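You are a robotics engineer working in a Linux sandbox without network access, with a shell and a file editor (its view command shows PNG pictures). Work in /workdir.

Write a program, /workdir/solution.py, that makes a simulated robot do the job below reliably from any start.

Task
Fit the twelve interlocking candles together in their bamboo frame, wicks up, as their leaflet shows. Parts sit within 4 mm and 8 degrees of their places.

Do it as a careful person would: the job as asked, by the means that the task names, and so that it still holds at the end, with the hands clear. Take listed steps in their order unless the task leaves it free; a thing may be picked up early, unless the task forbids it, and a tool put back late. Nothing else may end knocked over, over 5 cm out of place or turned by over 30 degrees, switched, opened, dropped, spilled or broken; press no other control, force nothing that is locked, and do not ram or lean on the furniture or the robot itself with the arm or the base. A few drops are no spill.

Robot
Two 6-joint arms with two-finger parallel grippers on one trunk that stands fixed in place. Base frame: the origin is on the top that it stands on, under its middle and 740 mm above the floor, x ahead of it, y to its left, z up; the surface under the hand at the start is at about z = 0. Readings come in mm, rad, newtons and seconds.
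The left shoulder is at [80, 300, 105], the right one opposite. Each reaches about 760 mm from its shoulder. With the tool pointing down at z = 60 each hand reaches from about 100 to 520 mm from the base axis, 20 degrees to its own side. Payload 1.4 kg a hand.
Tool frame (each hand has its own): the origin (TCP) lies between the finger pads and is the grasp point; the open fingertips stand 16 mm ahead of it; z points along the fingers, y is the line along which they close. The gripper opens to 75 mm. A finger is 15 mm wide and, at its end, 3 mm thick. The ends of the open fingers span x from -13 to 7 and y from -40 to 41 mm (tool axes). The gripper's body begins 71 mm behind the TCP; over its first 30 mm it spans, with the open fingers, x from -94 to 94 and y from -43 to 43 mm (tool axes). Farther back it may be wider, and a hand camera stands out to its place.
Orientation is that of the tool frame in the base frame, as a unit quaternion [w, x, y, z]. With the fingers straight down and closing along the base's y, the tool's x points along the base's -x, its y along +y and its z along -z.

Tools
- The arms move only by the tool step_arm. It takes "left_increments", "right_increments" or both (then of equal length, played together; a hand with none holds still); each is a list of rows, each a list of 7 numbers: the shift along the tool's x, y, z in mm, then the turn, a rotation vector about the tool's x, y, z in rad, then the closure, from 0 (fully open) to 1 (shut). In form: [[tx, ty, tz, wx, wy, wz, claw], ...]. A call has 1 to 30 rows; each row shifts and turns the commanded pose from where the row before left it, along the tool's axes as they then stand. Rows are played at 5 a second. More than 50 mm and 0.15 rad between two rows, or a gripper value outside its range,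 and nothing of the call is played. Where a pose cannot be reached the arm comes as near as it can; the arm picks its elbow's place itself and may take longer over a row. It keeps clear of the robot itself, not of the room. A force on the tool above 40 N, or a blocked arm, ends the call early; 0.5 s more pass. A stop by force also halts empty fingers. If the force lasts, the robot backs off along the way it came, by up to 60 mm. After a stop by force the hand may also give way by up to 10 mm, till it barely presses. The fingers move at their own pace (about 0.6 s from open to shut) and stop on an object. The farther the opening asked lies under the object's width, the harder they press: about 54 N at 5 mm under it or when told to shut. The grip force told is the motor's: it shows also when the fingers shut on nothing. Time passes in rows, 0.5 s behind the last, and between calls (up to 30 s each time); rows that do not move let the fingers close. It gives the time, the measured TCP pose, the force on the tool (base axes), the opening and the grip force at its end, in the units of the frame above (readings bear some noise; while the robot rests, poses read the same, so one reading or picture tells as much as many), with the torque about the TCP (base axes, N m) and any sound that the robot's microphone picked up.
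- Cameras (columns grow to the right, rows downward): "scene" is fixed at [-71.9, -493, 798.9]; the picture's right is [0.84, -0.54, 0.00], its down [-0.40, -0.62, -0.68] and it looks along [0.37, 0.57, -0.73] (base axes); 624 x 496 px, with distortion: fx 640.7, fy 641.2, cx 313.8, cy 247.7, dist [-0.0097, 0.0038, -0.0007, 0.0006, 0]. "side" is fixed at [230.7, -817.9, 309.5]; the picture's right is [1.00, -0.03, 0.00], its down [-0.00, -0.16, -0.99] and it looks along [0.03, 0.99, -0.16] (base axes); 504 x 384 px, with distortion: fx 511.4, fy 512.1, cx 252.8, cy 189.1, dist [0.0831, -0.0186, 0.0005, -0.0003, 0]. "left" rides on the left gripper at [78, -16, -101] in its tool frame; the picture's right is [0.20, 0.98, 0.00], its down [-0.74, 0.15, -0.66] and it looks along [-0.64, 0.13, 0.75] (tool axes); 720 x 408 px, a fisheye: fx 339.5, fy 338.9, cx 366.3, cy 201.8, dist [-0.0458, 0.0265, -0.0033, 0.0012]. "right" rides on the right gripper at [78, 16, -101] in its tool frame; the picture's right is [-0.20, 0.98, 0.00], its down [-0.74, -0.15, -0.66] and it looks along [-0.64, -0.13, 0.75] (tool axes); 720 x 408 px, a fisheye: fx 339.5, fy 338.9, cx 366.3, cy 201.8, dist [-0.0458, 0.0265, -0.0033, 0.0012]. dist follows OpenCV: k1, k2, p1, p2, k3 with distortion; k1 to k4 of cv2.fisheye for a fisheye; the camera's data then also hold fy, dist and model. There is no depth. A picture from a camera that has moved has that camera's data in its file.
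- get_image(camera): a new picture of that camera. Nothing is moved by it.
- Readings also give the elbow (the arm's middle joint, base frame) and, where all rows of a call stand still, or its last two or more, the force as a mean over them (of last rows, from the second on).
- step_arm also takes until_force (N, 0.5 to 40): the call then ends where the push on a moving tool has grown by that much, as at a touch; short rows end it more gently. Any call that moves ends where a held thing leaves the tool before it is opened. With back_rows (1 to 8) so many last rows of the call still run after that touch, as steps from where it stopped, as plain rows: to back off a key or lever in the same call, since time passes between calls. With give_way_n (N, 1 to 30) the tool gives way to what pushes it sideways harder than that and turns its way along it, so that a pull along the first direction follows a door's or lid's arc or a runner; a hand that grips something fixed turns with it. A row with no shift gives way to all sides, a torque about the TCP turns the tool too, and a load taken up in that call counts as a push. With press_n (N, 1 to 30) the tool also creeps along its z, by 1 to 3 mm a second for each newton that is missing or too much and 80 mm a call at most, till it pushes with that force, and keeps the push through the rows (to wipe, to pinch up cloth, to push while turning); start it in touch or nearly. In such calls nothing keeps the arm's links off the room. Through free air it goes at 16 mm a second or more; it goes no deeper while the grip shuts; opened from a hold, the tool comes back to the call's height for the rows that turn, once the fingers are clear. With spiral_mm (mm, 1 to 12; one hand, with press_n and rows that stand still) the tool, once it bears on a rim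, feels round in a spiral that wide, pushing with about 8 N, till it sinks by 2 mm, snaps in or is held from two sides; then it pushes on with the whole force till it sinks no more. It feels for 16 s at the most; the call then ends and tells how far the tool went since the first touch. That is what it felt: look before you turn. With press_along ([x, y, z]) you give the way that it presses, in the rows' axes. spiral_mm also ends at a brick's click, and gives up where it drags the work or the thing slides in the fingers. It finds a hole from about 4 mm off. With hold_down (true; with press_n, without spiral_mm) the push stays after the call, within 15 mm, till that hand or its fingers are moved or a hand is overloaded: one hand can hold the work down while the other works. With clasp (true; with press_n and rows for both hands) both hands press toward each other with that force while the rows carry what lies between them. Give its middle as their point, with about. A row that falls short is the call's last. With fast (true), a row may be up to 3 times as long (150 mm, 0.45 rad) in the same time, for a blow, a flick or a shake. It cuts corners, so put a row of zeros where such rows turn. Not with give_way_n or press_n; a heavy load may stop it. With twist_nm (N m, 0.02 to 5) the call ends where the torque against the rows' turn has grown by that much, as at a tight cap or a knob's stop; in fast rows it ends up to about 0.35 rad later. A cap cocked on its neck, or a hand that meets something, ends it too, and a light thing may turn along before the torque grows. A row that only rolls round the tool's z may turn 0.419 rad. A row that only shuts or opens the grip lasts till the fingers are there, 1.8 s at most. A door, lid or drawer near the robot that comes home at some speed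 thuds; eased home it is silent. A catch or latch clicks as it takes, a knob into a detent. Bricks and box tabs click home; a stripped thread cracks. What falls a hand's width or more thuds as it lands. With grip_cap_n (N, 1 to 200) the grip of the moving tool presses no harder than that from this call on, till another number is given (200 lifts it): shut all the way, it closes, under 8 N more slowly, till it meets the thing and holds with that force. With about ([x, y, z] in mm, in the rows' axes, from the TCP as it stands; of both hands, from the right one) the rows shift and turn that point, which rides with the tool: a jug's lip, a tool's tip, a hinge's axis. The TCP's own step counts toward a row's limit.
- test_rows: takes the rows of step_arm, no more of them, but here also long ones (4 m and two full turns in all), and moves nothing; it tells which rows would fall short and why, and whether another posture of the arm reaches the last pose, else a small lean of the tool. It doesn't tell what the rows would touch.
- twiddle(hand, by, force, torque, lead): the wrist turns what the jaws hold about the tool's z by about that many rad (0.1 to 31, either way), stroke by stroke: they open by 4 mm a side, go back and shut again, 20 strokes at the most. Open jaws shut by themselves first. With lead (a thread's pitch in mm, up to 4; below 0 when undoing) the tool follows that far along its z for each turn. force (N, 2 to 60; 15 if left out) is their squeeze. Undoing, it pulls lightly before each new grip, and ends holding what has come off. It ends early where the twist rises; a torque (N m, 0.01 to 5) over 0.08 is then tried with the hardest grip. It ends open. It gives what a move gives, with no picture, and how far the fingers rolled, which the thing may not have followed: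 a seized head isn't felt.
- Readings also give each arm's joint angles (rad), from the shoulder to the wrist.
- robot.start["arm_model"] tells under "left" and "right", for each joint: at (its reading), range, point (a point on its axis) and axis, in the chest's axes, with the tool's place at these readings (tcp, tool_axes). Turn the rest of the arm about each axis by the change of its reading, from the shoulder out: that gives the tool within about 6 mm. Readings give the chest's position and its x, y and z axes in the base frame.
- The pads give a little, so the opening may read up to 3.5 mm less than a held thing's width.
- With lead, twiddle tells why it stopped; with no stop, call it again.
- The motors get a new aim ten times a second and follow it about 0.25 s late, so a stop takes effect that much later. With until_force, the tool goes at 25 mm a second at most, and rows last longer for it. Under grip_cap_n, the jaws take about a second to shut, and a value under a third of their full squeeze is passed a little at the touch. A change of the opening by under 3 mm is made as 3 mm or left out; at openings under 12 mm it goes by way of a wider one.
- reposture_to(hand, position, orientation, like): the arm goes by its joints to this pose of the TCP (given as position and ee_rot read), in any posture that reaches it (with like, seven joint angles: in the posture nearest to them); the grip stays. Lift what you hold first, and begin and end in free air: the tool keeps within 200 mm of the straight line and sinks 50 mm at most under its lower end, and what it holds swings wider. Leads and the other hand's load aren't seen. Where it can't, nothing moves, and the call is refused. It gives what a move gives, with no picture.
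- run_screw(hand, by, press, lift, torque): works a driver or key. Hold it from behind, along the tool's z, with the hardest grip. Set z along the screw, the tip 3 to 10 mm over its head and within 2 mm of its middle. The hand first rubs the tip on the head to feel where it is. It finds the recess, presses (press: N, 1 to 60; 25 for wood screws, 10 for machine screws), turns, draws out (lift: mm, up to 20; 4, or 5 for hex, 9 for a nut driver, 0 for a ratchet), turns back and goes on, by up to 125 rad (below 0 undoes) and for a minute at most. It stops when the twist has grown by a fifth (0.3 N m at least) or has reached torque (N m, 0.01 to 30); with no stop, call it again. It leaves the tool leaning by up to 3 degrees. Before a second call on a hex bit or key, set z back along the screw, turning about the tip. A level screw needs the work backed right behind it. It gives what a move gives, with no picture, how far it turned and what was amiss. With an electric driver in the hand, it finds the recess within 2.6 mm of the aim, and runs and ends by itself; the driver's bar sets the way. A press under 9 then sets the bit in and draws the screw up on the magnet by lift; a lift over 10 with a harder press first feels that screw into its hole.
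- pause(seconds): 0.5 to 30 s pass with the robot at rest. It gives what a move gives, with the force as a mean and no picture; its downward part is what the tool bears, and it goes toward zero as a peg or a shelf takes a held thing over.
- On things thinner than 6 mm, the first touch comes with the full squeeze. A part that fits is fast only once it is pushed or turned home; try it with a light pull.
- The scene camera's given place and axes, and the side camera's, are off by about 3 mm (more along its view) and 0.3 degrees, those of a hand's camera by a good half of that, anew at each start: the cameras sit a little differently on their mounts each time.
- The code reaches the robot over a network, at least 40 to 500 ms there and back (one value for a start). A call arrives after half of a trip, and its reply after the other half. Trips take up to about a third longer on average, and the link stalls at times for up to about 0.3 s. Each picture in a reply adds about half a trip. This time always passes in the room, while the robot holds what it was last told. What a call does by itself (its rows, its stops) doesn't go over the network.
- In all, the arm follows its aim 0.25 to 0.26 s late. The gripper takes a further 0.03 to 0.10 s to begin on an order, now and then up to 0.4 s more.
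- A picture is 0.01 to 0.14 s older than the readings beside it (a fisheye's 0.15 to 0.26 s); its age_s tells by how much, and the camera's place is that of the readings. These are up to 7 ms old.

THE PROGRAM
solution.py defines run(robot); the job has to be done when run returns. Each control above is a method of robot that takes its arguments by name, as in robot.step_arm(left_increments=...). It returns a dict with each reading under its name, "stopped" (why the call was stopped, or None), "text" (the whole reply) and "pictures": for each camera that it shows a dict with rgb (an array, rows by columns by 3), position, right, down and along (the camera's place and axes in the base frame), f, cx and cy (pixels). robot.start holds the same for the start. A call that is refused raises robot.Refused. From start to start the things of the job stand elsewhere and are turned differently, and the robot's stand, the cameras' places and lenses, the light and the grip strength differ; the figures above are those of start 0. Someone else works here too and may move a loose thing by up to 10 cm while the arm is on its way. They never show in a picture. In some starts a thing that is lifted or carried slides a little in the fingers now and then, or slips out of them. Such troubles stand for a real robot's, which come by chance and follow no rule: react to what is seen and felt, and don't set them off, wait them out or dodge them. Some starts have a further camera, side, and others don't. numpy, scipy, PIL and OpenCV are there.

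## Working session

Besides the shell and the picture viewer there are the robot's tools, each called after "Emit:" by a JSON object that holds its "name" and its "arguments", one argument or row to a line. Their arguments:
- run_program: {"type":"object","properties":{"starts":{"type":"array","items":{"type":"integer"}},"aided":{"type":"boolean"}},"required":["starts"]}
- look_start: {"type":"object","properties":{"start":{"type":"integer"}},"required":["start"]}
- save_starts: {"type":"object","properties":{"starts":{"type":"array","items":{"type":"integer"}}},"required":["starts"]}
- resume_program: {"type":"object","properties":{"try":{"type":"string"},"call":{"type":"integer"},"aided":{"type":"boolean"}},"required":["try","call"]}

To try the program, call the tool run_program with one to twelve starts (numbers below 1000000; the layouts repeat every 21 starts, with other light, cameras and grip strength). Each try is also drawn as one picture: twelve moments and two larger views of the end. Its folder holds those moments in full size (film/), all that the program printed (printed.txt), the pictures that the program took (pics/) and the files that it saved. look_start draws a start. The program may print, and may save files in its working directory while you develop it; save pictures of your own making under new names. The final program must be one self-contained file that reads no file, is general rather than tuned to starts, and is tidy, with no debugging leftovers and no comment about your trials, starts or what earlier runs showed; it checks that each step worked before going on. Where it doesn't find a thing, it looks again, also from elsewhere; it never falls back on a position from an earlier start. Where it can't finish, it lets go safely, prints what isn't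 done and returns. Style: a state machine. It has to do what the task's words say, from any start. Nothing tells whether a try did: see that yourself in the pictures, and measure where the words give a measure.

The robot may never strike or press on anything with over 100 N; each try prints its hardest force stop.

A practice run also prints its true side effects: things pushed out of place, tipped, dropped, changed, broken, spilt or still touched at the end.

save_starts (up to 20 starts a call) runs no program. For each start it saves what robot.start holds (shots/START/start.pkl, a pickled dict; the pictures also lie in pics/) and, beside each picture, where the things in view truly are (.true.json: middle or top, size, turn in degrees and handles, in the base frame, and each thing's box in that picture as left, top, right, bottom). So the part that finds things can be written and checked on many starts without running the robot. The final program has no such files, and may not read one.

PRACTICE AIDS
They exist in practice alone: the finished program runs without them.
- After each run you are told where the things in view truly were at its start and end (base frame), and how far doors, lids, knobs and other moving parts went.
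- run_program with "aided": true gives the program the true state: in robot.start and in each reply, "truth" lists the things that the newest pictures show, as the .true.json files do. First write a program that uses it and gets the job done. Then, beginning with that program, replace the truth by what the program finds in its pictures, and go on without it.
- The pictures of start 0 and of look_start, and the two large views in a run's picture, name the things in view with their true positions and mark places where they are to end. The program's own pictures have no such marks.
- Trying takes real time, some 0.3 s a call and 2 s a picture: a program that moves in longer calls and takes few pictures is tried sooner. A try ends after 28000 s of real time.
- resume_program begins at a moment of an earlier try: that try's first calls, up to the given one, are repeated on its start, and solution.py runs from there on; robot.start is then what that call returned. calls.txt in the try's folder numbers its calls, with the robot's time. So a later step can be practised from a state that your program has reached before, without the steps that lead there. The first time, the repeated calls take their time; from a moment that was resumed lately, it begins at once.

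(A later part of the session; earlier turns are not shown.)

View /workdir/v/a.png

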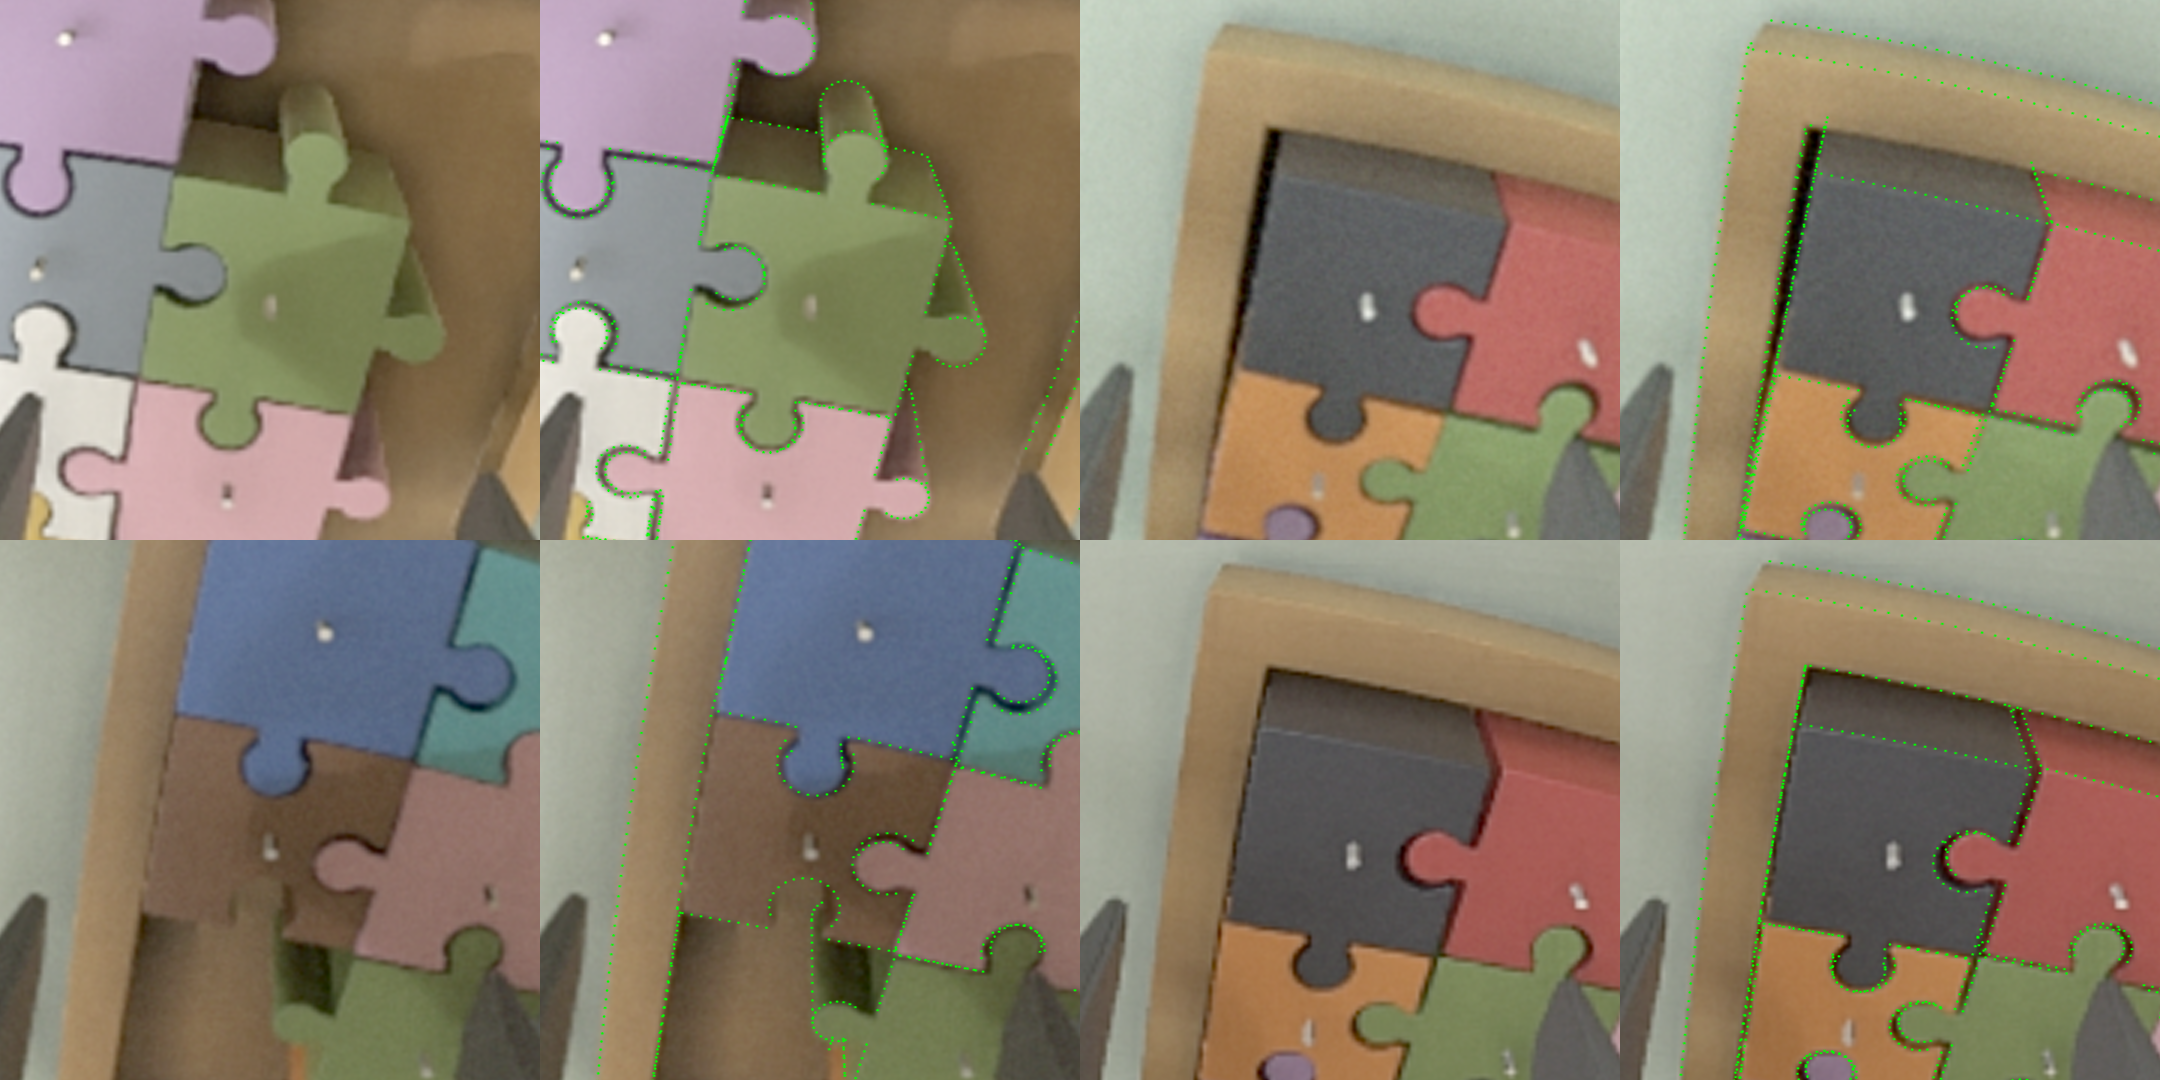

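```bash
cd /workdir && wc -l src/*.py && cat src/a_head.py src/b_parts.py
```

```text
   97 src/a_head.py
  192 src/b_parts.py
  225 src/c_view.py
  268 src/d_arm.py
  159 src/e_find.py
  211 src/f_map.py
   53 src/g_room.py
  263 src/h_plan.py
  437 src/i_job.py
 1905 total
"""Fits twelve interlocking candles into their bamboo frame, in the leaflet's order.

Lengths are in mm and angles in rad. A pose is a 4 x 4 matrix. The joints' readings are only
good to some degrees, so every fine move is steered by fitting the known outlines of the
frame and the candles to the pictures of the hand cameras.
"""
import collections
import contextlib
import functools
import itertools
import math

import cv2
import numpy as np
from scipy import ndimage
from scipy.linalg import block_diag

DEG = math.pi / 180
UP = np.array([0.0, 0.0, 1.0])


# ---------------------------------------------------------------- poses

def rotation(vector):
    return cv2.Rodrigues(np.asarray(vector, float))[0]


def rotation_vector(matrix):
    skew = np.array([matrix[2, 1] - matrix[1, 2], matrix[0, 2] - matrix[2, 0], matrix[1, 0] - matrix[0, 1]]) / 2
    sine, cosine = np.linalg.norm(skew), (np.trace(matrix) - 1) / 2
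    if cosine < -0.99:
        return cv2.Rodrigues(np.ascontiguousarray(matrix))[0].ravel()
    return skew * (math.atan2(sine, cosine) / sine if sine > 1e-9 else 1.0)


def pose(position=(0, 0, 0), axes=None):
    result = np.eye(4)
    result[:3, 3] = position
    if axes is not None:
        u, _, vt = np.linalg.svd(axes)
        result[:3, :3] = u @ vt
    return result


def turn(axis, angle):
    result = np.eye(4)
    result[:3, :3] = rotation(np.eye(3)["xyz".index(axis)] * angle)
    return result


def flat_pose(x, y, yaw, z=0.0):
    return pose((x, y, z)) @ turn("z", yaw)


def inverse(p):
    result = np.eye(4)
    result[:3, :3] = p[:3, :3].T
    result[:3, 3] = -p[:3, :3].T @ p[:3, 3]
    return result


def apply(p, points):
    return np.asarray(points, float) @ p[:3, :3].T + p[:3, 3]


def nudged(p, step):
    """The pose shifted by step[:3] and turned about its own origin by step[3:], both in base axes."""
    result = p.copy()
    result[:3, :3] = rotation(step[3:]) @ p[:3, :3]
    result[:3, 3] += step[:3]
    return result


def difference(to, start):
    """The step that nudges start onto to."""
    return np.r_[to[:3, 3] - start[:3, 3], rotation_vector(to[:3, :3] @ start[:3, :3].T)]


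def raised(p, height):
    return pose((0, 0, height)) @ p


def yaw_of(p):
    return math.atan2(p[1, 0] - p[0, 1], p[0, 0] + p[1, 1])


def tilt_of(p):
    return math.acos(np.clip(p[2, 2], -1, 1))


def wrap(angle):
    return (angle + math.pi) % (2 * math.pi) - math.pi


def unit(vectors):
    return vectors / (np.linalg.norm(vectors, axis=-1, keepdims=True) + 1e-12)


# ---------------------------------------------------------------- the parts

PITCH, HALF, HEIGHT = 36.0, 17.43, 33.6
KNOB_AT, KNOB_RADIUS, KNOB_NECK = 23.57, 4.32, 3.0
SOCKET_AT, SOCKET_RADIUS, SOCKET_MOUTH = 12.42, 5.42, 4.1
FRAME_OUTER, FRAME_INNER, FRAME_HEIGHT, FRAME_FLOOR = (84.2, 66.3), (72.62, 54.56), 25.5, 14.0

# The leaflet's picture from above, row by row, which is also the order of its steps. The sides are
# right, up, left, down: a knob (+1), a socket (-1) or flat (0), and its place along x or y.
CANDLES = {
    "yellow": ((+1, -1.8), (0, 0.0), (0, 0.0), (+1, 0.0)),
    "white": ((+1, -1.8), (0, 0.0), (-1, -1.8), (-1, -1.8)),
    "grey": ((-1, 1.8), (0, 0.0), (-1, -1.8), (+1, 1.8)),
    "purple": ((0, 0.0), (0, 0.0), (+1, 1.8), (+1, 1.8)),
    "teal": ((-1, 0.0), (-1, 0.0), (0, 0.0), (-1, 1.8)),
    "pink": ((-1, 1.8), (+1, -1.8), (+1, 0.0), (+1, 1.8)),
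    "green": ((+1, -1.8), (-1, 1.8), (+1, 1.8), (+1, -1.8)),
    "orange": ((0, 0.0), (-1, 1.8), (-1, -1.8), (-1, 0.0)),
    "blue": ((+1, -1.8), (+1, 1.8), (0, 0.0), (0, 0.0)),
    "brown": ((-1, 1.8), (-1, 1.8), (-1, -1.8), (0, 0.0)),
    "red": ((+1, 0.0), (-1, -1.8), (+1, 1.8), (0, 0.0)),
    "black": ((0, 0.0), (+1, 0.0), (-1, 0.0), (0, 0.0)),
}
ORDER = list(CANDLES)


def slot(name):
    """A candle's place in the frame's own axes."""
    row, column = divmod(ORDER.index(name), 4)
    return pose(((column - 1.5) * PITCH, (1 - row) * PITCH, FRAME_FLOOR))


def line_points(a, b, spacing):
    """Points along a straight edge, kept off its ends, and the edge's direction at each."""
    a, b = np.array(a, float), np.array(b, float)
    length = np.linalg.norm(b - a)
    margin = min(0.9, length / 2) / length
    share = np.linspace(margin, 1 - margin, max(1, int(length / spacing)))
    return a + share[:, None] * (b - a), np.tile((b - a) / length, (len(share), 1))


class Shape:
    """A solid in its own axes: points on its edges, and a test of what lies inside it."""

    def __init__(self, edges):
        self.points, self.tangents = (np.vstack(part) for part in zip(*edges))
        self.top = self.points[self.points[:, 2] > self.points[:, 2].max() - 0.01]

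    def edge_points(self, eye):
        return self.points, self.tangents

    def hides(self, eye, points):
        """Which points lie behind this solid, seen from the eye (all in its own axes)."""
        rays = eye - points
        length = np.linalg.norm(rays, axis=1)
        rays = rays / length[:, None]
        with np.errstate(divide="ignore", invalid="ignore"):
            first, second = (self.box[0] - points) / rays, (self.box[1] - points) / rays
        enter = np.maximum(np.nanmax(np.minimum(first, second), axis=1), 0.0)
        leave = np.minimum(np.nanmin(np.maximum(first, second), axis=1), length)
        near = np.flatnonzero(leave > enter)
        hidden = np.zeros(len(points), bool)
        if len(near):
            along = enter[near, None] + (leave - enter)[near, None] * np.linspace(0, 1, self.probes)
            hidden[near] = (self.distance(points[near, None] + along[..., None] * rays[near, None]) < -0.15).any(axis=1)
        return hidden


class CandleShape(Shape):
    probes, radius = 24, 34.0

    def __init__(self, sides):
        self.sides, self.knobs = sides, []
        flat, outline = [], []
        for index, (kind, offset) in enumerate(sides):
            axes = rotation(UP * index * math.pi / 2)[:2, :2]
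            along = offset if index in (0, 3) else -offset
            corners = [(HALF, -HALF), (HALF, HALF)]
            if kind:
                at, radius, neck = (KNOB_AT, KNOB_RADIUS, KNOB_NECK) if kind > 0 else (SOCKET_AT, SOCKET_RADIUS, SOCKET_MOUTH)
                span = math.pi - math.asin(neck / radius)
                angle = np.linspace(-span, span, 19)
                arc = np.c_[at + kind * radius * np.cos(angle), along + radius * np.sin(angle)]
                flat.append((arc[1:-1] @ axes.T, np.c_[-kind * np.sin(angle), np.cos(angle)][1:-1] @ axes.T))
                corners[1:1] = [(HALF, along - neck), (HALF, along + neck)]
                outline.append(np.vstack([corners[:2], arc, corners[2:3]]) @ axes.T)
                if kind > 0:
                    self.knobs.append(axes @ (at, along))
            else:
                outline.append(np.array(corners[:1]) @ axes.T)
            flat += [line_points(axes @ a, axes @ b, 1.5) for a, b in zip(corners[::2], corners[1::2])]
        self.outline = np.vstack(outline)
        self.rim, self.rim_tangents = (np.vstack(part) for part in zip(*flat))
        edges = [(np.c_[self.rim, np.full(len(self.rim), z)], np.c_[self.rim_tangents, np.zeros(len(self.rim))])
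                 for z in (HEIGHT, 0.0)]
        edges += [line_points((x, y, 0), (x, y, HEIGHT), 2.5) for x in (-HALF, HALF) for y in (-HALF, HALF)]
        super().__init__(edges)
        self.box = np.array([np.r_[self.outline.min(axis=0), 0.0], np.r_[self.outline.max(axis=0), HEIGHT]])
        self.swatches = np.array([(x, y, HEIGHT) for x in (-14, -9, -4, 4, 9, 14) for y in (-14, -9, -4, 4, 9, 14)])
        inside = np.zeros((801, 801), np.uint8)
        cv2.fillPoly(inside, [np.round((self.outline + 40) * 160).astype(np.int32)], 1, shift=4)
        self.field = (ndimage.distance_transform_edt(1 - inside) - ndimage.distance_transform_edt(inside)) / 10 + 0.05

    def edge_points(self, eye):
        """The fixed edges, and the lines along which the eye's rays graze the knobs."""
        edges = [(self.points, self.tangents)]
        for centre in self.knobs:
            way = eye[:2] - centre
            if np.linalg.norm(way) > 2 * KNOB_RADIUS:
                for sign in (-1, 1):
                    angle = math.atan2(way[1], way[0]) + sign * math.acos(KNOB_RADIUS / np.linalg.norm(way))
                    out = np.array([math.cos(angle), math.sin(angle)])
                    if out @ unit(centre) > -0.55:
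                        x, y = centre + KNOB_RADIUS * out
                        edges.append(line_points((x, y, 0), (x, y, HEIGHT), 2.5))
        return tuple(np.vstack(part) for part in zip(*edges))

    def distance(self, points):
        """Roughly how far the points lie outside the candle; below zero inside."""
        flat = np.clip(points[..., :2], -40, 40)
        cell = np.round((flat + 40) * 10).astype(int)
        beside = self.field[cell[..., 1], cell[..., 0]] + np.linalg.norm(points[..., :2] - flat, axis=-1)
        return np.maximum(beside, np.abs(points[..., 2] - HEIGHT / 2) - HEIGHT / 2)


class FrameShape(Shape):
    probes, radius = 40, 109.0

    def __init__(self):
        edges = []
        for (x, y), low in ((FRAME_OUTER, 0.0), (FRAME_INNER, FRAME_FLOOR)):
            corners = [(x, -y), (x, y), (-x, y), (-x, -y)]
            for a, b in zip(corners, corners[1:] + corners[:1]):
                edges += [line_points((*a, z), (*b, z), 2.2) for z in (FRAME_HEIGHT, low)]
                edges.append(line_points((*a, low), (*a, FRAME_HEIGHT), 3.0))
        super().__init__(edges)
        self.box = np.array([(-FRAME_OUTER[0], -FRAME_OUTER[1], 0.0), (*FRAME_OUTER, FRAME_HEIGHT)])
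        self.swatches = np.array([(x, y, FRAME_HEIGHT) for x in np.linspace(-78, 78, 12) for y in (-60, 60)])

    def distance(self, points):
        flat, z = np.abs(points[..., :2]), points[..., 2]
        outside = np.maximum((flat - FRAME_OUTER).max(axis=-1), np.abs(z - FRAME_HEIGHT / 2) - FRAME_HEIGHT / 2)
        return np.maximum(outside, np.minimum((FRAME_INNER - flat).min(axis=-1), z - FRAME_FLOOR))


# A finger's cross-sections in the tool's axes: z, the x of its back edge, and its thickness.
FINGER_FRONT, FINGER_TIP = 6.7, 15.6
FINGER = ((FINGER_TIP, -5.0, 2.7), (-11.5, -28.0, 7.5), (-32.0, -48.0, 16.0), (-52.7, -94.0, 24.7), (-70.0, -94.0, 24.7))


class FingersShape(Shape):
    """Both fingers at one opening, as far as their outline shows in the hand's own camera."""
    radius = 0.0

    def __init__(self, opening):
        edges = []
        for sign in (-1, 1):
            outer = [(FINGER_FRONT, sign * (opening / 2 + thickness), z) for z, _, thickness in FINGER[:4]]
            pad = [(x, sign * opening / 2, z) for z, x, _ in FINGER[:2]]
            lines = [*zip(outer, outer[1:]), pad, (pad[0], (FINGER_FRONT, *pad[0][1:]))]
            edges += [line_points(a, b, 1.5) for a, b in lines]
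        super().__init__(edges)
        self.box = np.zeros((2, 3))


class Body:
    """A part, and where it is believed to be in the base frame (None while it is not found).

    told_from is the distance from which it was last told from the other parts and from its other turns."""

    def __init__(self, name, shape, where=None):
        self.name, self.shape, self.pose = name, shape, where
        self.told_from = math.inf

    def at(self, where):
        return Body(self.name, self.shape, where)

    def middle(self):
        return apply(self.pose, (0, 0, self.shape.box[1, 2] / 2))

    def distance(self, points):
        return self.shape.distance(apply(inverse(self.pose), points))

    def hides(self, eye, points):
        """Which points lie behind this body, seen from the eye."""
        way, rays = self.middle() - eye, unit(points - eye)
        if not len(points) or np.linalg.norm(way - (rays @ way)[:, None] * rays, axis=1).min() > self.shape.radius:
            return np.zeros(len(points), bool)
        into = inverse(self.pose)
        return self.shape.hides(apply(into, eye), apply(into, points))
```

```bash
cd /workdir && cat src/c_view.py src/d_arm.py
```

```text
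# ---------------------------------------------------------------- pictures and edge fits

TINT_AXES = np.array([[1 / 3, 1, -0.5], [1 / 3, -1, -0.5], [1 / 3, 0, 1]], np.float32)
CELL = 4.0
TABLE_XS, TABLE_YS = np.arange(-60.0, 760, CELL), np.arange(-520.0, 600, CELL)


def level_grid(xs, ys, z):
    return np.stack(np.broadcast_arrays(np.asarray(xs, float)[:, None], np.asarray(ys, float), z), -1)


def sample(image, pixels):
    """The image's values at these pixels (an array of any shape by 2)."""
    flat = pixels.reshape(-1, 2).astype(np.float32)
    count = len(flat)
    flat = np.vstack([flat, np.zeros((-count % 512 or 512, 2), np.float32)]).reshape(-1, 512, 2)
    values = cv2.remap(image, flat, None, cv2.INTER_LINEAR, borderMode=cv2.BORDER_REPLICATE)
    return values.reshape(-1, *image.shape[2:])[:count].reshape(pixels.shape[:-1] + image.shape[2:])


class View:
    """One picture with its camera."""

    def __init__(self, picture):
        self.image = picture["rgb"].astype(np.float32)
        self.pose = pose(picture["position"], np.array([picture["right"], picture["down"], picture["along"]], float).T)
        self.focal = np.array([picture["f"], picture.get("fy", picture["f"])], float)
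        self.centre = np.array([picture["cx"], picture["cy"]], float)
        self.fisheye = picture.get("model") == "fisheye"
        self.dist = np.array(picture.get("dist", [0.0] * 5), float)
        self.plan_key = self.plan = None
        self.usable = np.zeros(self.image.shape[:2], np.uint8)
        self.usable[3:-3, 3:-3] = 1
        if self.fisheye:
            rows, columns = np.indices(self.usable.shape)
            self.usable[np.hypot(columns - self.centre[0], rows - self.centre[1]) > 1.02 * self.focal[0]] = 0

    @property
    def eye(self):
        return self.pose[:3, 3]

    def pixels_of(self, local):
        """Pixels of points given in the camera's own axes."""
        x, y, z = local[..., 0], local[..., 1], local[..., 2]
        k = self.dist
        if self.fisheye:
            radius = np.hypot(x, y) + 1e-9
            angle = np.minimum(np.arctan2(radius, z), 1.5)
            a2 = angle * angle
            gain = angle * (1 + a2 * (k[0] + a2 * (k[1] + a2 * (k[2] + a2 * k[3])))) / radius
            return np.stack([x * gain, y * gain], -1) * self.focal + self.centre
        z = np.maximum(z, 0.5 * np.hypot(x, y) + 1e-9)
        x, y = x / z, y / z
        r2 = x * x + y * y
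        gain = 1 + r2 * (k[0] + r2 * (k[1] + r2 * k[4]))
        return np.stack([x * gain + 2 * k[2] * x * y + k[3] * (r2 + 2 * x * x),
                         y * gain + 2 * k[3] * x * y + k[2] * (r2 + 2 * y * y)], -1) * self.focal + self.centre

    def project(self, points):
        return self.pixels_of((points - self.eye) @ self.pose[:3, :3])

    def rays(self, pixels):
        matrix = np.array([[self.focal[0], 0, self.centre[0]], [0, self.focal[1], self.centre[1]], [0, 0, 1]])
        undistort = cv2.fisheye.undistortPoints if self.fisheye else cv2.undistortPoints
        flat = undistort(np.asarray(pixels, float).reshape(-1, 1, 2), matrix, self.dist).reshape(-1, 2)
        return unit(np.c_[flat, np.ones(len(flat))] @ self.pose[:3, :3].T)

    def on_level(self, pixels, z):
        """Where the pixels' rays meet the level plane at this height."""
        rays = self.rays(pixels)
        return self.eye + rays * ((z - self.eye[2]) / np.minimum(rays[:, 2:], -1e-3))

    def mask_gripper(self, opening):
        """Leaves out what the hand's own gripper covers. The camera's pose has to be in the tool's axes."""
        pieces = [[(x, y, z) for x in np.linspace(-94, FINGER_FRONT, 5) for y in np.linspace(-1, 1, 9) * (opening / 2 + 25)
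                   for z in (-66, -90)]]
        for sign in (-1, 1):
            rings = [[(x, sign * (opening / 2 + y), z) for x in (back, FINGER_FRONT) for y in (0, thickness)]
                     for z, back, thickness in FINGER]
            pieces += [a + b for a, b in zip(rings, rings[1:])]
        covered = np.zeros_like(self.usable)
        for piece in pieces:
            cv2.fillConvexPoly(covered, cv2.convexHull(self.project(np.array(piece)).astype(np.int32)), 1)
        self.usable[cv2.dilate(covered, np.ones((9, 9), np.uint8)) > 0] = 0

    def shows(self, pixels):
        """Which pixels lie in the picture, clear of the camera's own gripper."""
        column = np.clip(np.round(pixels[..., 0]), 0, self.usable.shape[1] - 1).astype(int)
        row = np.clip(np.round(pixels[..., 1]), 0, self.usable.shape[0] - 1).astype(int)
        return self.usable[row, column] > 0

    def tint(self):
        """Each pixel's colour against the table's: brightness, red over green, blue over both (all as logarithms)."""
        tint = np.log(cv2.GaussianBlur(self.image, (0, 0), 1.2) + 10) @ TINT_AXES
        pixels = self.project(level_grid(np.arange(80, 500, 6), np.arange(-120, 420, 6), 0.0))
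        seen = sample(tint, pixels)[self.shows(pixels)]
        table = np.array([5.0, -0.07, -0.14], np.float32)
        for width in (0.1, 0.07, 0.05, 0.04, 0.04):
            weight = np.exp(-0.5 * (((seen - table) / (0.45, width, 1.5 * width)) ** 2).sum(axis=1))
            table = (weight @ seen + table) / (weight.sum() + 1)
        return tint - table.astype(np.float32)

    def from_above(self, level):
        """The tints over the table's cells at this height, and which of the cells show well."""
        key = (level, self.pose.tobytes())
        if self.plan_key != key:
            pixels = self.project(level_grid(TABLE_XS, TABLE_YS, level))
            near = np.hypot(TABLE_XS[:, None] - self.eye[0], TABLE_YS - self.eye[1]) < 60 + 1.5 * self.eye[2]
            self.plan_key, self.plan = key, (sample(self.tint, pixels), self.shows(pixels) & near)
        return self.plan

    def response(self):
        """For each of eight directions, how well each pixel passes for an edge across it: about -0.3 to 0.7."""
        soft = cv2.GaussianBlur(self.image, (0, 0), 1.3)
        across, down = cv2.Sobel(soft, -1, 1, 0) / 8, cv2.Sobel(soft, -1, 0, 1) / 8
        xx, xy, yy = (np.einsum("rck,rck->rc", a, b) for a, b in ((across, across), (across, down), (down, down)))
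        maps = []
        for angle in np.arange(8) * math.pi / 8:
            c, s = math.cos(angle), math.sin(angle)
            power = np.maximum(c * c * xx + 2 * c * s * xy + s * s * yy, 0)
            size = np.sqrt(power)
            maps.append((size / (size + 5) * (power / (xx + yy + 1e-6)) ** 2 - 0.25) * self.usable)
        return np.array(maps, np.float32)


def visible_edges(view, body, others):
    """The body's edge points (own axes) that the view shows, with their tangents."""
    points, tangents = body.shape.edge_points(apply(inverse(body.pose), view.eye))
    world = apply(body.pose, points)
    ahead = unit(world - view.eye)
    keep = view.shows(view.project(world)) & (np.linalg.norm(np.cross(ahead, tangents @ body.pose[:3, :3].T), axis=1) > 0.25)
    for other in [body] + [b for b in others if b is not body]:
        keep[keep] = ~other.hides(view.eye, world[keep])
    return points[keep], tangents[keep]


def image_edges(view, body, points, tangents):
    """Pixels of edge points, the edge's normal there, and how far a shift of the point moves it along that normal."""
    world = apply(body.pose, points)
    pixels = view.project(world)
    slopes = (view.project(world[:, None] + 0.05 * np.eye(3)) - pixels[:, None]) / 0.05
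    along = unit(np.einsum("nk,nkd->nd", tangents @ body.pose[:3, :3].T, slopes))
    normals = np.c_[along[:, 1], -along[:, 0]]
    return world, pixels, normals, np.einsum("nkd,nd->nk", slopes, normals)


def find_edges(view, pixels, normals, reach):
    """Looks along each normal for the likeliest colour step. Gives its offset in pixels and its strength, 0 to 1."""
    steps = np.arange(-reach - 3, reach + 3.01, 0.5)
    sideways = np.c_[-normals[:, 1], normals[:, 0]]
    line = pixels[:, None] + steps[:, None] * normals[:, None]
    profile = sum(sample(view.image, line + shift * sideways[:, None]) for shift in (-1.0, 0.0, 1.0)) / 3
    slope = np.linalg.norm(ndimage.gaussian_filter1d(profile, 1.3, axis=1, order=1), axis=2) * 2
    before, middle, after = slope[:, :-2], slope[:, 1:-1], slope[:, 2:]
    offsets = steps[1:-1] + 0.25 * (before - after) / np.minimum(before - 2 * middle + after, -1e-6)
    strength = middle ** 2 / (middle ** 2 + 6.0 ** 2)
    peak = (middle >= before) & (middle > after) & (np.abs(offsets) <= reach)
    merit = np.where(peak, strength * middle ** 0.25 * np.exp(-0.5 * np.minimum((offsets / (0.6 * reach)) ** 2, 50)), 0.0)
    best = merit.argmax(axis=1)[:, None]
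    pick = lambda values: np.take_along_axis(values, best, axis=1)[:, 0]
    found = pick(merit) > 0
    return np.where(found, pick(offsets), 0.0), np.where(found, pick(strength), 0.0)


def spread(shift, tilt, yaw=None, rise=None):
    """The covariance of a pose that may be off by so much: along x, y, z and about x, y, z."""
    return np.diag([shift, shift, shift if rise is None else rise, tilt, tilt, tilt if yaw is None else yaw]) ** 2


def standing(shift, yaw):
    return spread(shift, 0.0, yaw, 0.0)


FIXED = np.zeros((6, 6))
FINE, MIDDLING, WIDE = (3, 2, 2, 1.5, 1.5), (5, 4, 3, 2, 1.5), (12, 12, 8, 8, 6, 4, 3, 2, 1.5, 1.5)


class Fit:
    """Moves bodies and the camera until the bodies' edges lie on the picture's.

    The priors are the poses expected of the bodies and, last, of the camera, and the covariance is theirs.
    Afterwards support[name] is the share of a body's visible edge points that lie on an edge and count[name]
    their number; pull and stiffness tell what the picture adds to the priors.
    """

    def __init__(self, view, bodies, covariance, priors=None, others=(), reaches=FINE):
        self.view, self.bodies = view, bodies
        movers = bodies + [view]
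        priors = priors or [mover.pose for mover in movers]
        identity = np.eye(len(covariance))
        for index, reach in enumerate(reaches):
            if index in (0, len(reaches) - 2):
                edges = [visible_edges(view, body, bodies + list(others)) for body in bodies]
            jacobian, offsets, strength, owner = self.measure(edges, reach)
            to_priors = np.concatenate([difference(prior, mover.pose) for prior, mover in zip(priors, movers)])
            misfit = offsets
            for cut in (1.5 * reach, reach, 0.6 * reach):
                weighted = jacobian.T * (strength * np.maximum(1 - (misfit / cut) ** 2, 0) ** 2 / (0.4 * reach) ** 2)
                normal = weighted @ jacobian
                step = np.linalg.solve(identity + covariance @ normal, to_priors + covariance @ (weighted @ offsets))
                misfit = offsets - jacobian @ step
            for mover, part in zip(movers, step.reshape(-1, 6)):
                mover.pose = nudged(mover.pose, part)
        self.pull = weighted @ misfit
        self.stiffness = np.linalg.solve(identity + normal @ covariance, normal)
        on_edge = (np.abs(misfit) < 0.7) * np.minimum(2 * strength, 1)
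        self.count = {body.name: int((owner == i).sum()) for i, body in enumerate(bodies)}
        self.support = {body.name: float(on_edge[owner == i].sum() / max(self.count[body.name], 1)) for i, body in enumerate(bodies)}

    def measure(self, edges, reach):
        view, parts = self.view, []
        for index, (body, (points, tangents)) in enumerate(zip(self.bodies, edges)):
            world, pixels, normals, slopes = image_edges(view, body, points, tangents)
            jacobian = np.zeros((len(points), 6 * len(self.bodies) + 6))
            jacobian[:, 6 * index:6 * index + 6] = np.c_[slopes, np.cross(world - body.pose[:3, 3], slopes)]
            jacobian[:, -6:] = -np.c_[slopes, np.cross(world - view.eye, slopes)]
            parts.append((jacobian, pixels, normals, np.full(len(points), index)))
        jacobian, pixels, normals, owner = (np.concatenate(part) for part in zip(*parts))
        if not len(owner):
            return jacobian, np.zeros(0), np.zeros(0), owner
        return (jacobian, *find_edges(view, pixels, normals, reach), owner)


# ---------------------------------------------------------------- the arms

JOINTS = [0, 1, 3, 4, 5, 6]
UPRIGHT = np.array([0.0, 0.4, 1.3, math.pi - 1.7, math.pi / 2, 0.0])
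TOOL_DOWN = turn("y", math.pi)
FULL_OPENING = 75.0


def hinge(point, axis, angle):
    result = np.eye(4)
    i, j = (axis + 1) % 3, (axis + 2) % 3
    result[i, i] = result[j, j] = math.cos(angle)
    result[j, i] = math.sin(angle)
    result[i, j] = -result[j, i]
    result[:3, 3] = point - result[:3, :3] @ point
    return result


def ball_chain(a, b, count, radius):
    return np.c_[np.linspace(a, b, count), np.full(count, radius)]


def moved_balls(p, balls):
    return np.c_[apply(p, balls[:, :3]), balls[:, 3]]


@functools.lru_cache(maxsize=None)
def hand_balls(side, opening):
    """Balls (x, y, z, radius) that cover the hand, in the tool's axes."""
    camera = -17 if side == "left" else 17
    chains = [ball_chain((-44, 0, -190), (-44, 0, -110), 4, 36), ball_chain((0, camera / 3, -118), (60, camera, -115), 4, 10),
              [(86, camera, -111, 20)], *(ball_chain((-78, y, -86), (-10, y, -86), 3, 20) for y in (-30, 0, 30))]
    for z in (*np.linspace(FINGER_TIP, -11.5, 10), -22, -32, -42, -52.7, -70):
        back, thickness = (np.interp(-z, [-section[0] for section in FINGER], [section[i] for section in FINGER]) for i in (1, 2))
        for y in (opening / 2, opening / 2 + thickness):
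            chains += [ball_chain((back, sign * y, z), (FINGER_FRONT, sign * y, z), 2 + int(-back / 30), 0) for sign in (-1, 1)]
    return np.vstack(chains)


class Linkage:
    """An arm's ideal geometry, told from the posture UPRIGHT, in which the tool points straight down."""
    AXES = (2, 1, 1, 1, 0, 2)

    def __init__(self, start, side):
        model = start["arm_model"][side]
        moved = pose(start["chest position"], np.array(start["chest axes"], float).T)
        self.limits = np.array(model["range"], float)[JOINTS]
        points, self.signs = [], np.zeros(6)
        for i, joint in enumerate(JOINTS):
            point, axis = np.array(model["point"][joint], float), unit(np.array(model["axis"][joint], float))
            points.append(apply(moved, point))
            self.signs[i] = np.sign((moved[:3, :3] @ axis)[self.AXES[i]])
            moved = moved @ pose(point, rotation(axis * (UPRIGHT[i] - model["at"][joint]))) @ pose(-point)
        self.points = np.array(points)
        self.points[:, 1] = self.points[0, 1]
        self.points[4:] = (self.points[5, 0], self.points[0, 1], self.points[4, 2])
        self.tool = pose(apply(moved, model["tcp"])) @ TOOL_DOWN
        self.base = self.points[0]
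        shoulder, elbow, pitch, wrist = self.points[1:5]
        self.balls = [(1, ball_chain(shoulder, elbow, 7, 42)), (2, ball_chain(elbow + (10, 0, 60), pitch, 7, 40)),
                      (3, ball_chain(wrist + (45, 0, 0), wrist + (78, 0, 0), 2, 42))]

    def links(self, angles):
        """How each link has moved from where it is in the posture UPRIGHT."""
        result, moved = [], np.eye(4)
        for point, axis, angle in zip(self.points, self.AXES, self.signs * (angles - UPRIGHT)):
            moved = moved @ hinge(point, axis, angle)
            result.append(moved)
        return result

    def forward(self, angles):
        return self.links(angles)[-1] @ self.tool

    def solve(self, tool):
        """The joint angles for a pose of the tool, whatever the joints' limits; None if it is too far."""
        moved = tool @ inverse(self.tool)
        shoulder, elbow, pitch, wrist = self.points[1:5]
        way = apply(moved, wrist) - self.base
        swing = math.atan2(way[1], way[0])
        moved = hinge(self.base, 2, -swing) @ moved
        lean, side = math.atan2(moved[0, 2], moved[2, 2]), -math.asin(np.clip(moved[1, 2], -1, 1))
        roll = math.atan2(moved[1, 0], moved[1, 1])
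        plane = lambda vector: complex(vector[2], vector[0])
        upper, fore = plane(elbow - shoulder), plane(pitch - elbow)
        span = plane(apply(moved, wrist) - shoulder) - plane(wrist - pitch) * np.exp(1j * lean)
        cosine = (abs(span) ** 2 - abs(upper) ** 2 - abs(fore) ** 2) / (2 * abs(upper) * abs(fore))
        if abs(cosine) > 1:
            return None
        bend = math.acos(cosine) - np.angle(fore / upper)
        lift = np.angle(span / (upper + fore * np.exp(1j * bend)))
        return UPRIGHT + self.signs * np.array([swing, lift, bend, lean - lift - bend, side, roll])

    def twists(self, angles, point):
        """How a pose at this point is nudged by a turn of each joint (6 by 6)."""
        columns = []
        for moved, origin, axis, sign in zip(self.links(angles), self.points, self.AXES, self.signs):
            direction = moved[:3, axis] * sign
            columns.append(np.r_[np.cross(direction, point - apply(moved, origin)), direction])
        return np.array(columns).T


class Stopped(Exception):
    """A move ended early."""


class Arm:
    """One arm, driven by its true joint angles as far as they are known.

    errors holds what the readings miss: six joint offsets, and the shift and the tilt of the arm's foot.
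    play is what the last picture showed beyond that. lens is the camera's pose in the tool's axes.
    """
    ERROR_SPREAD = np.r_[np.array([1.2, 1.5, 1.5, 3.0, 3.0, 2.0]) * DEG, 10.0, 10.0, 3.0, 1.0 * DEG, 1.0 * DEG]
    PLAY_SPREAD = np.array([0.2, 0.15, 0.15, 0.2, 0.3, 0.3]) * DEG
    RUN_UP = np.array([0.014, 0.014, 0.024, -0.024, 0.024, 0.03])

    def __init__(self, robot, side):
        self.robot, self.side = robot, side
        self.linkage = Linkage(robot.start, side)
        self.errors, self.play = np.zeros(len(self.ERROR_SPREAD)), np.zeros(6)
        self.read(robot.start)
        self.command, self.closure = self.measured.copy(), 1 - self.width / FULL_OPENING
        self.lens, self.lag, self.lag_doubt = None, np.zeros(6), 3.0

    def read(self, reply):
        w, *vector = unit(np.array(reply[self.side + "_ee_rot"], float))
        size = np.linalg.norm(vector)
        self.reading = pose(reply[self.side + "_position"], rotation(np.array(vector) / size * 2 * math.atan2(size, w)))
        self.measured = self.linkage.solve(self.reading)
        self.width = float(reply[self.side + "_width"])
        self.force = np.array(reply[self.side + "_ft_force"], float)

    def foot(self):
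        """Takes the ideal arm to where it truly stands."""
        base = self.linkage.base
        return pose(base + self.errors[6:9], rotation(np.r_[self.errors[9:11], 0.0])) @ pose(-base)

    def foot_place(self):
        return self.linkage.base[:2] + self.errors[6:8]

    def angles(self):
        return self.measured + self.errors[:6] + self.play

    def tool(self, angles=None):
        return self.foot() @ self.linkage.forward(self.angles() if angles is None else angles)

    def error_slopes(self, angles):
        """How the camera's pose is nudged by each of the errors."""
        eye = (self.tool(angles) @ self.lens)[:3, 3]
        tilts = [np.r_[np.cross(axis, eye - self.linkage.base), axis] for axis in np.eye(3)[:2]]
        return np.c_[self.linkage.twists(angles, apply(inverse(self.foot()), eye)), np.eye(6)[:, :3], np.array(tilts).T]

    def view_of(self, picture):
        view = View(picture)
        view.pose = self.lens
        view.mask_gripper(self.width)
        view.pose = self.tool() @ self.lens
        return view

    def balls(self, angles, opening):
        """Balls that cover the arm and its hand."""
        links = self.linkage.links(angles)
        parts = [moved_balls(links[link], balls) for link, balls in self.linkage.balls]
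        parts.append(moved_balls(links[-1] @ self.linkage.tool, hand_balls(self.side, round(opening))))
        return moved_balls(self.foot(), np.vstack(parts))

    def calibrate(self, picture):
        """Finds the camera's place on the hand from where the open fingers lie in its picture."""
        view = View(picture)
        view.pose = inverse(self.reading) @ view.pose
        fingers = Body("fingers", FingersShape(self.width), np.eye(4))
        fit = Fit(view, [fingers], block_diag(FIXED, spread(2.0, 0.0)), reaches=WIDE)
        self.lens = view.pose
        return fit.support["fingers"] > 0.6

    def slack(self, angles):
        """How far the joint that is nearest to its end still is from it."""
        read = angles - self.errors[:6]
        return min((read - self.linkage.limits[:, 0]).min(), (self.linkage.limits[:, 1] - read).min())

    def solve(self, tool, margin=0.03):
        """True joint angles for a pose of the tool, or None if the joints don't allow it."""
        angles = self.linkage.solve(inverse(self.foot()) @ tool)
        return angles if angles is not None and self.slack(angles) >= margin else None

    def solve_leaning(self, tool, margin=0.03):
        """Like solve, but leans the tool outward as far as the wrist needs it."""
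        way = tool[:3, 3] - self.linkage.base
        axis = unit(np.array([way[1], -way[0], 0.0]))
        for lean in np.arange(0, 46, 1.5) * DEG:
            angles = self.solve(nudged(tool, np.r_[0, 0, 0, axis * lean]), margin)
            if angles is not None:
                return angles
        return None

    def reach(self, tool):
        """Like solve_leaning, but raises Stopped if the pose is out of reach."""
        angles = self.solve_leaning(tool, 0.01)
        if angles is None:
            raise Stopped("out of reach")
        return angles

    def play_rows(self, commands, opening=None):
        """Plays one row for each set of commanded joint angles; raises Stopped if that ends early."""
        if opening is not None:
            self.closure = float(np.clip(1 - opening / FULL_OPENING, 0, 1))
        for first in range(0, len(commands), 30):
            rows, before = [], self.linkage.forward(self.command)
            for self.command in commands[first:first + 30]:
                after = self.linkage.forward(self.command)
                step = inverse(before) @ after
                rows.append([*map(float, step[:3, 3]), *map(float, rotation_vector(step[:3, :3])), self.closure])
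                before = after
            reply = self.robot.step_arm(**{self.side + "_increments": rows})
            self.read(reply)
            trouble = reply["stopped"] or next((key for key in reply if "out of reach" in key), None)
            if trouble:
                self.command = self.measured.copy()
                raise Stopped(trouble)

    def rows_through(self, commands, pace):
        """Cuts the way through these commanded joint angles into rows of at most pace mm."""
        rows, before = [], self.command
        for after in commands:
            after = np.clip(after, self.linkage.limits[:, 0] + 0.004, self.linkage.limits[:, 1] - 0.004)
            count = 1
            while True:
                part = np.linspace(before, after, count + 1)
                poses = [self.linkage.forward(angles) for angles in part]
                steps = np.array([difference(b, a) for a, b in zip(poses, poses[1:])])
                excess = max(np.linalg.norm(steps[:, :3], axis=1).max() / pace, np.linalg.norm(steps[:, 3:], axis=1).max() / 0.14)
                if excess <= 1:
                    break
                count = max(count + 1, int(count * excess))
            rows += list(part[1:])
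            before = after
        return rows

    def command_for(self, angles):
        """The joint angles to command for the arm to come to these true ones."""
        read = angles - self.errors[:6] - self.play
        command = self.linkage.solve(nudged(self.linkage.forward(read), self.lag))
        return read if command is None else command

    def move(self, way, opening=None):
        """Goes through these true joint angles."""
        self.play_rows(self.rows_through([self.command_for(angles) for angles in way], 45.0), opening)

    def settle(self, way, opening=None):
        """Goes through these true joint angles and comes to rest at the last, as exactly as the arm can.

        Friction makes the joints trail. On average they trail by the same if they arrive from the same side, here
        the one from which they go on when the tool then sinks. Each arrival tells more about that lag."""
        aim, before = self.command_for(way[-1]), self.measured
        rows = self.rows_through([self.command_for(angles) for angles in way[:-1]] + [aim - self.RUN_UP], 45.0)
        self.play_rows(rows + [aim - share * self.RUN_UP for share in (1, 0.6, 0.3, 0)], opening)
        self.lag_doubt += 0.1 + min(4 * np.abs(self.measured - before).max(), 3.0)
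        gain = self.lag_doubt / (self.lag_doubt + 1)
        self.lag = self.lag + gain * (difference(self.linkage.forward(self.command), self.reading) - self.lag)
        self.lag_doubt *= 1 - gain

    def glide(self, tool, heights):
        """Takes the tool straight up or down through these heights over a pose. Gives how far above the last it ends."""
        self.play_rows(self.rows_through([self.command_for(self.reach(raised(tool, height))) for height in heights], 40.0))
        return self.tool()[2, 3] - tool[2, 3] - heights[-1]

    def set_opening(self, opening):
        self.play_rows([self.command], opening)
```

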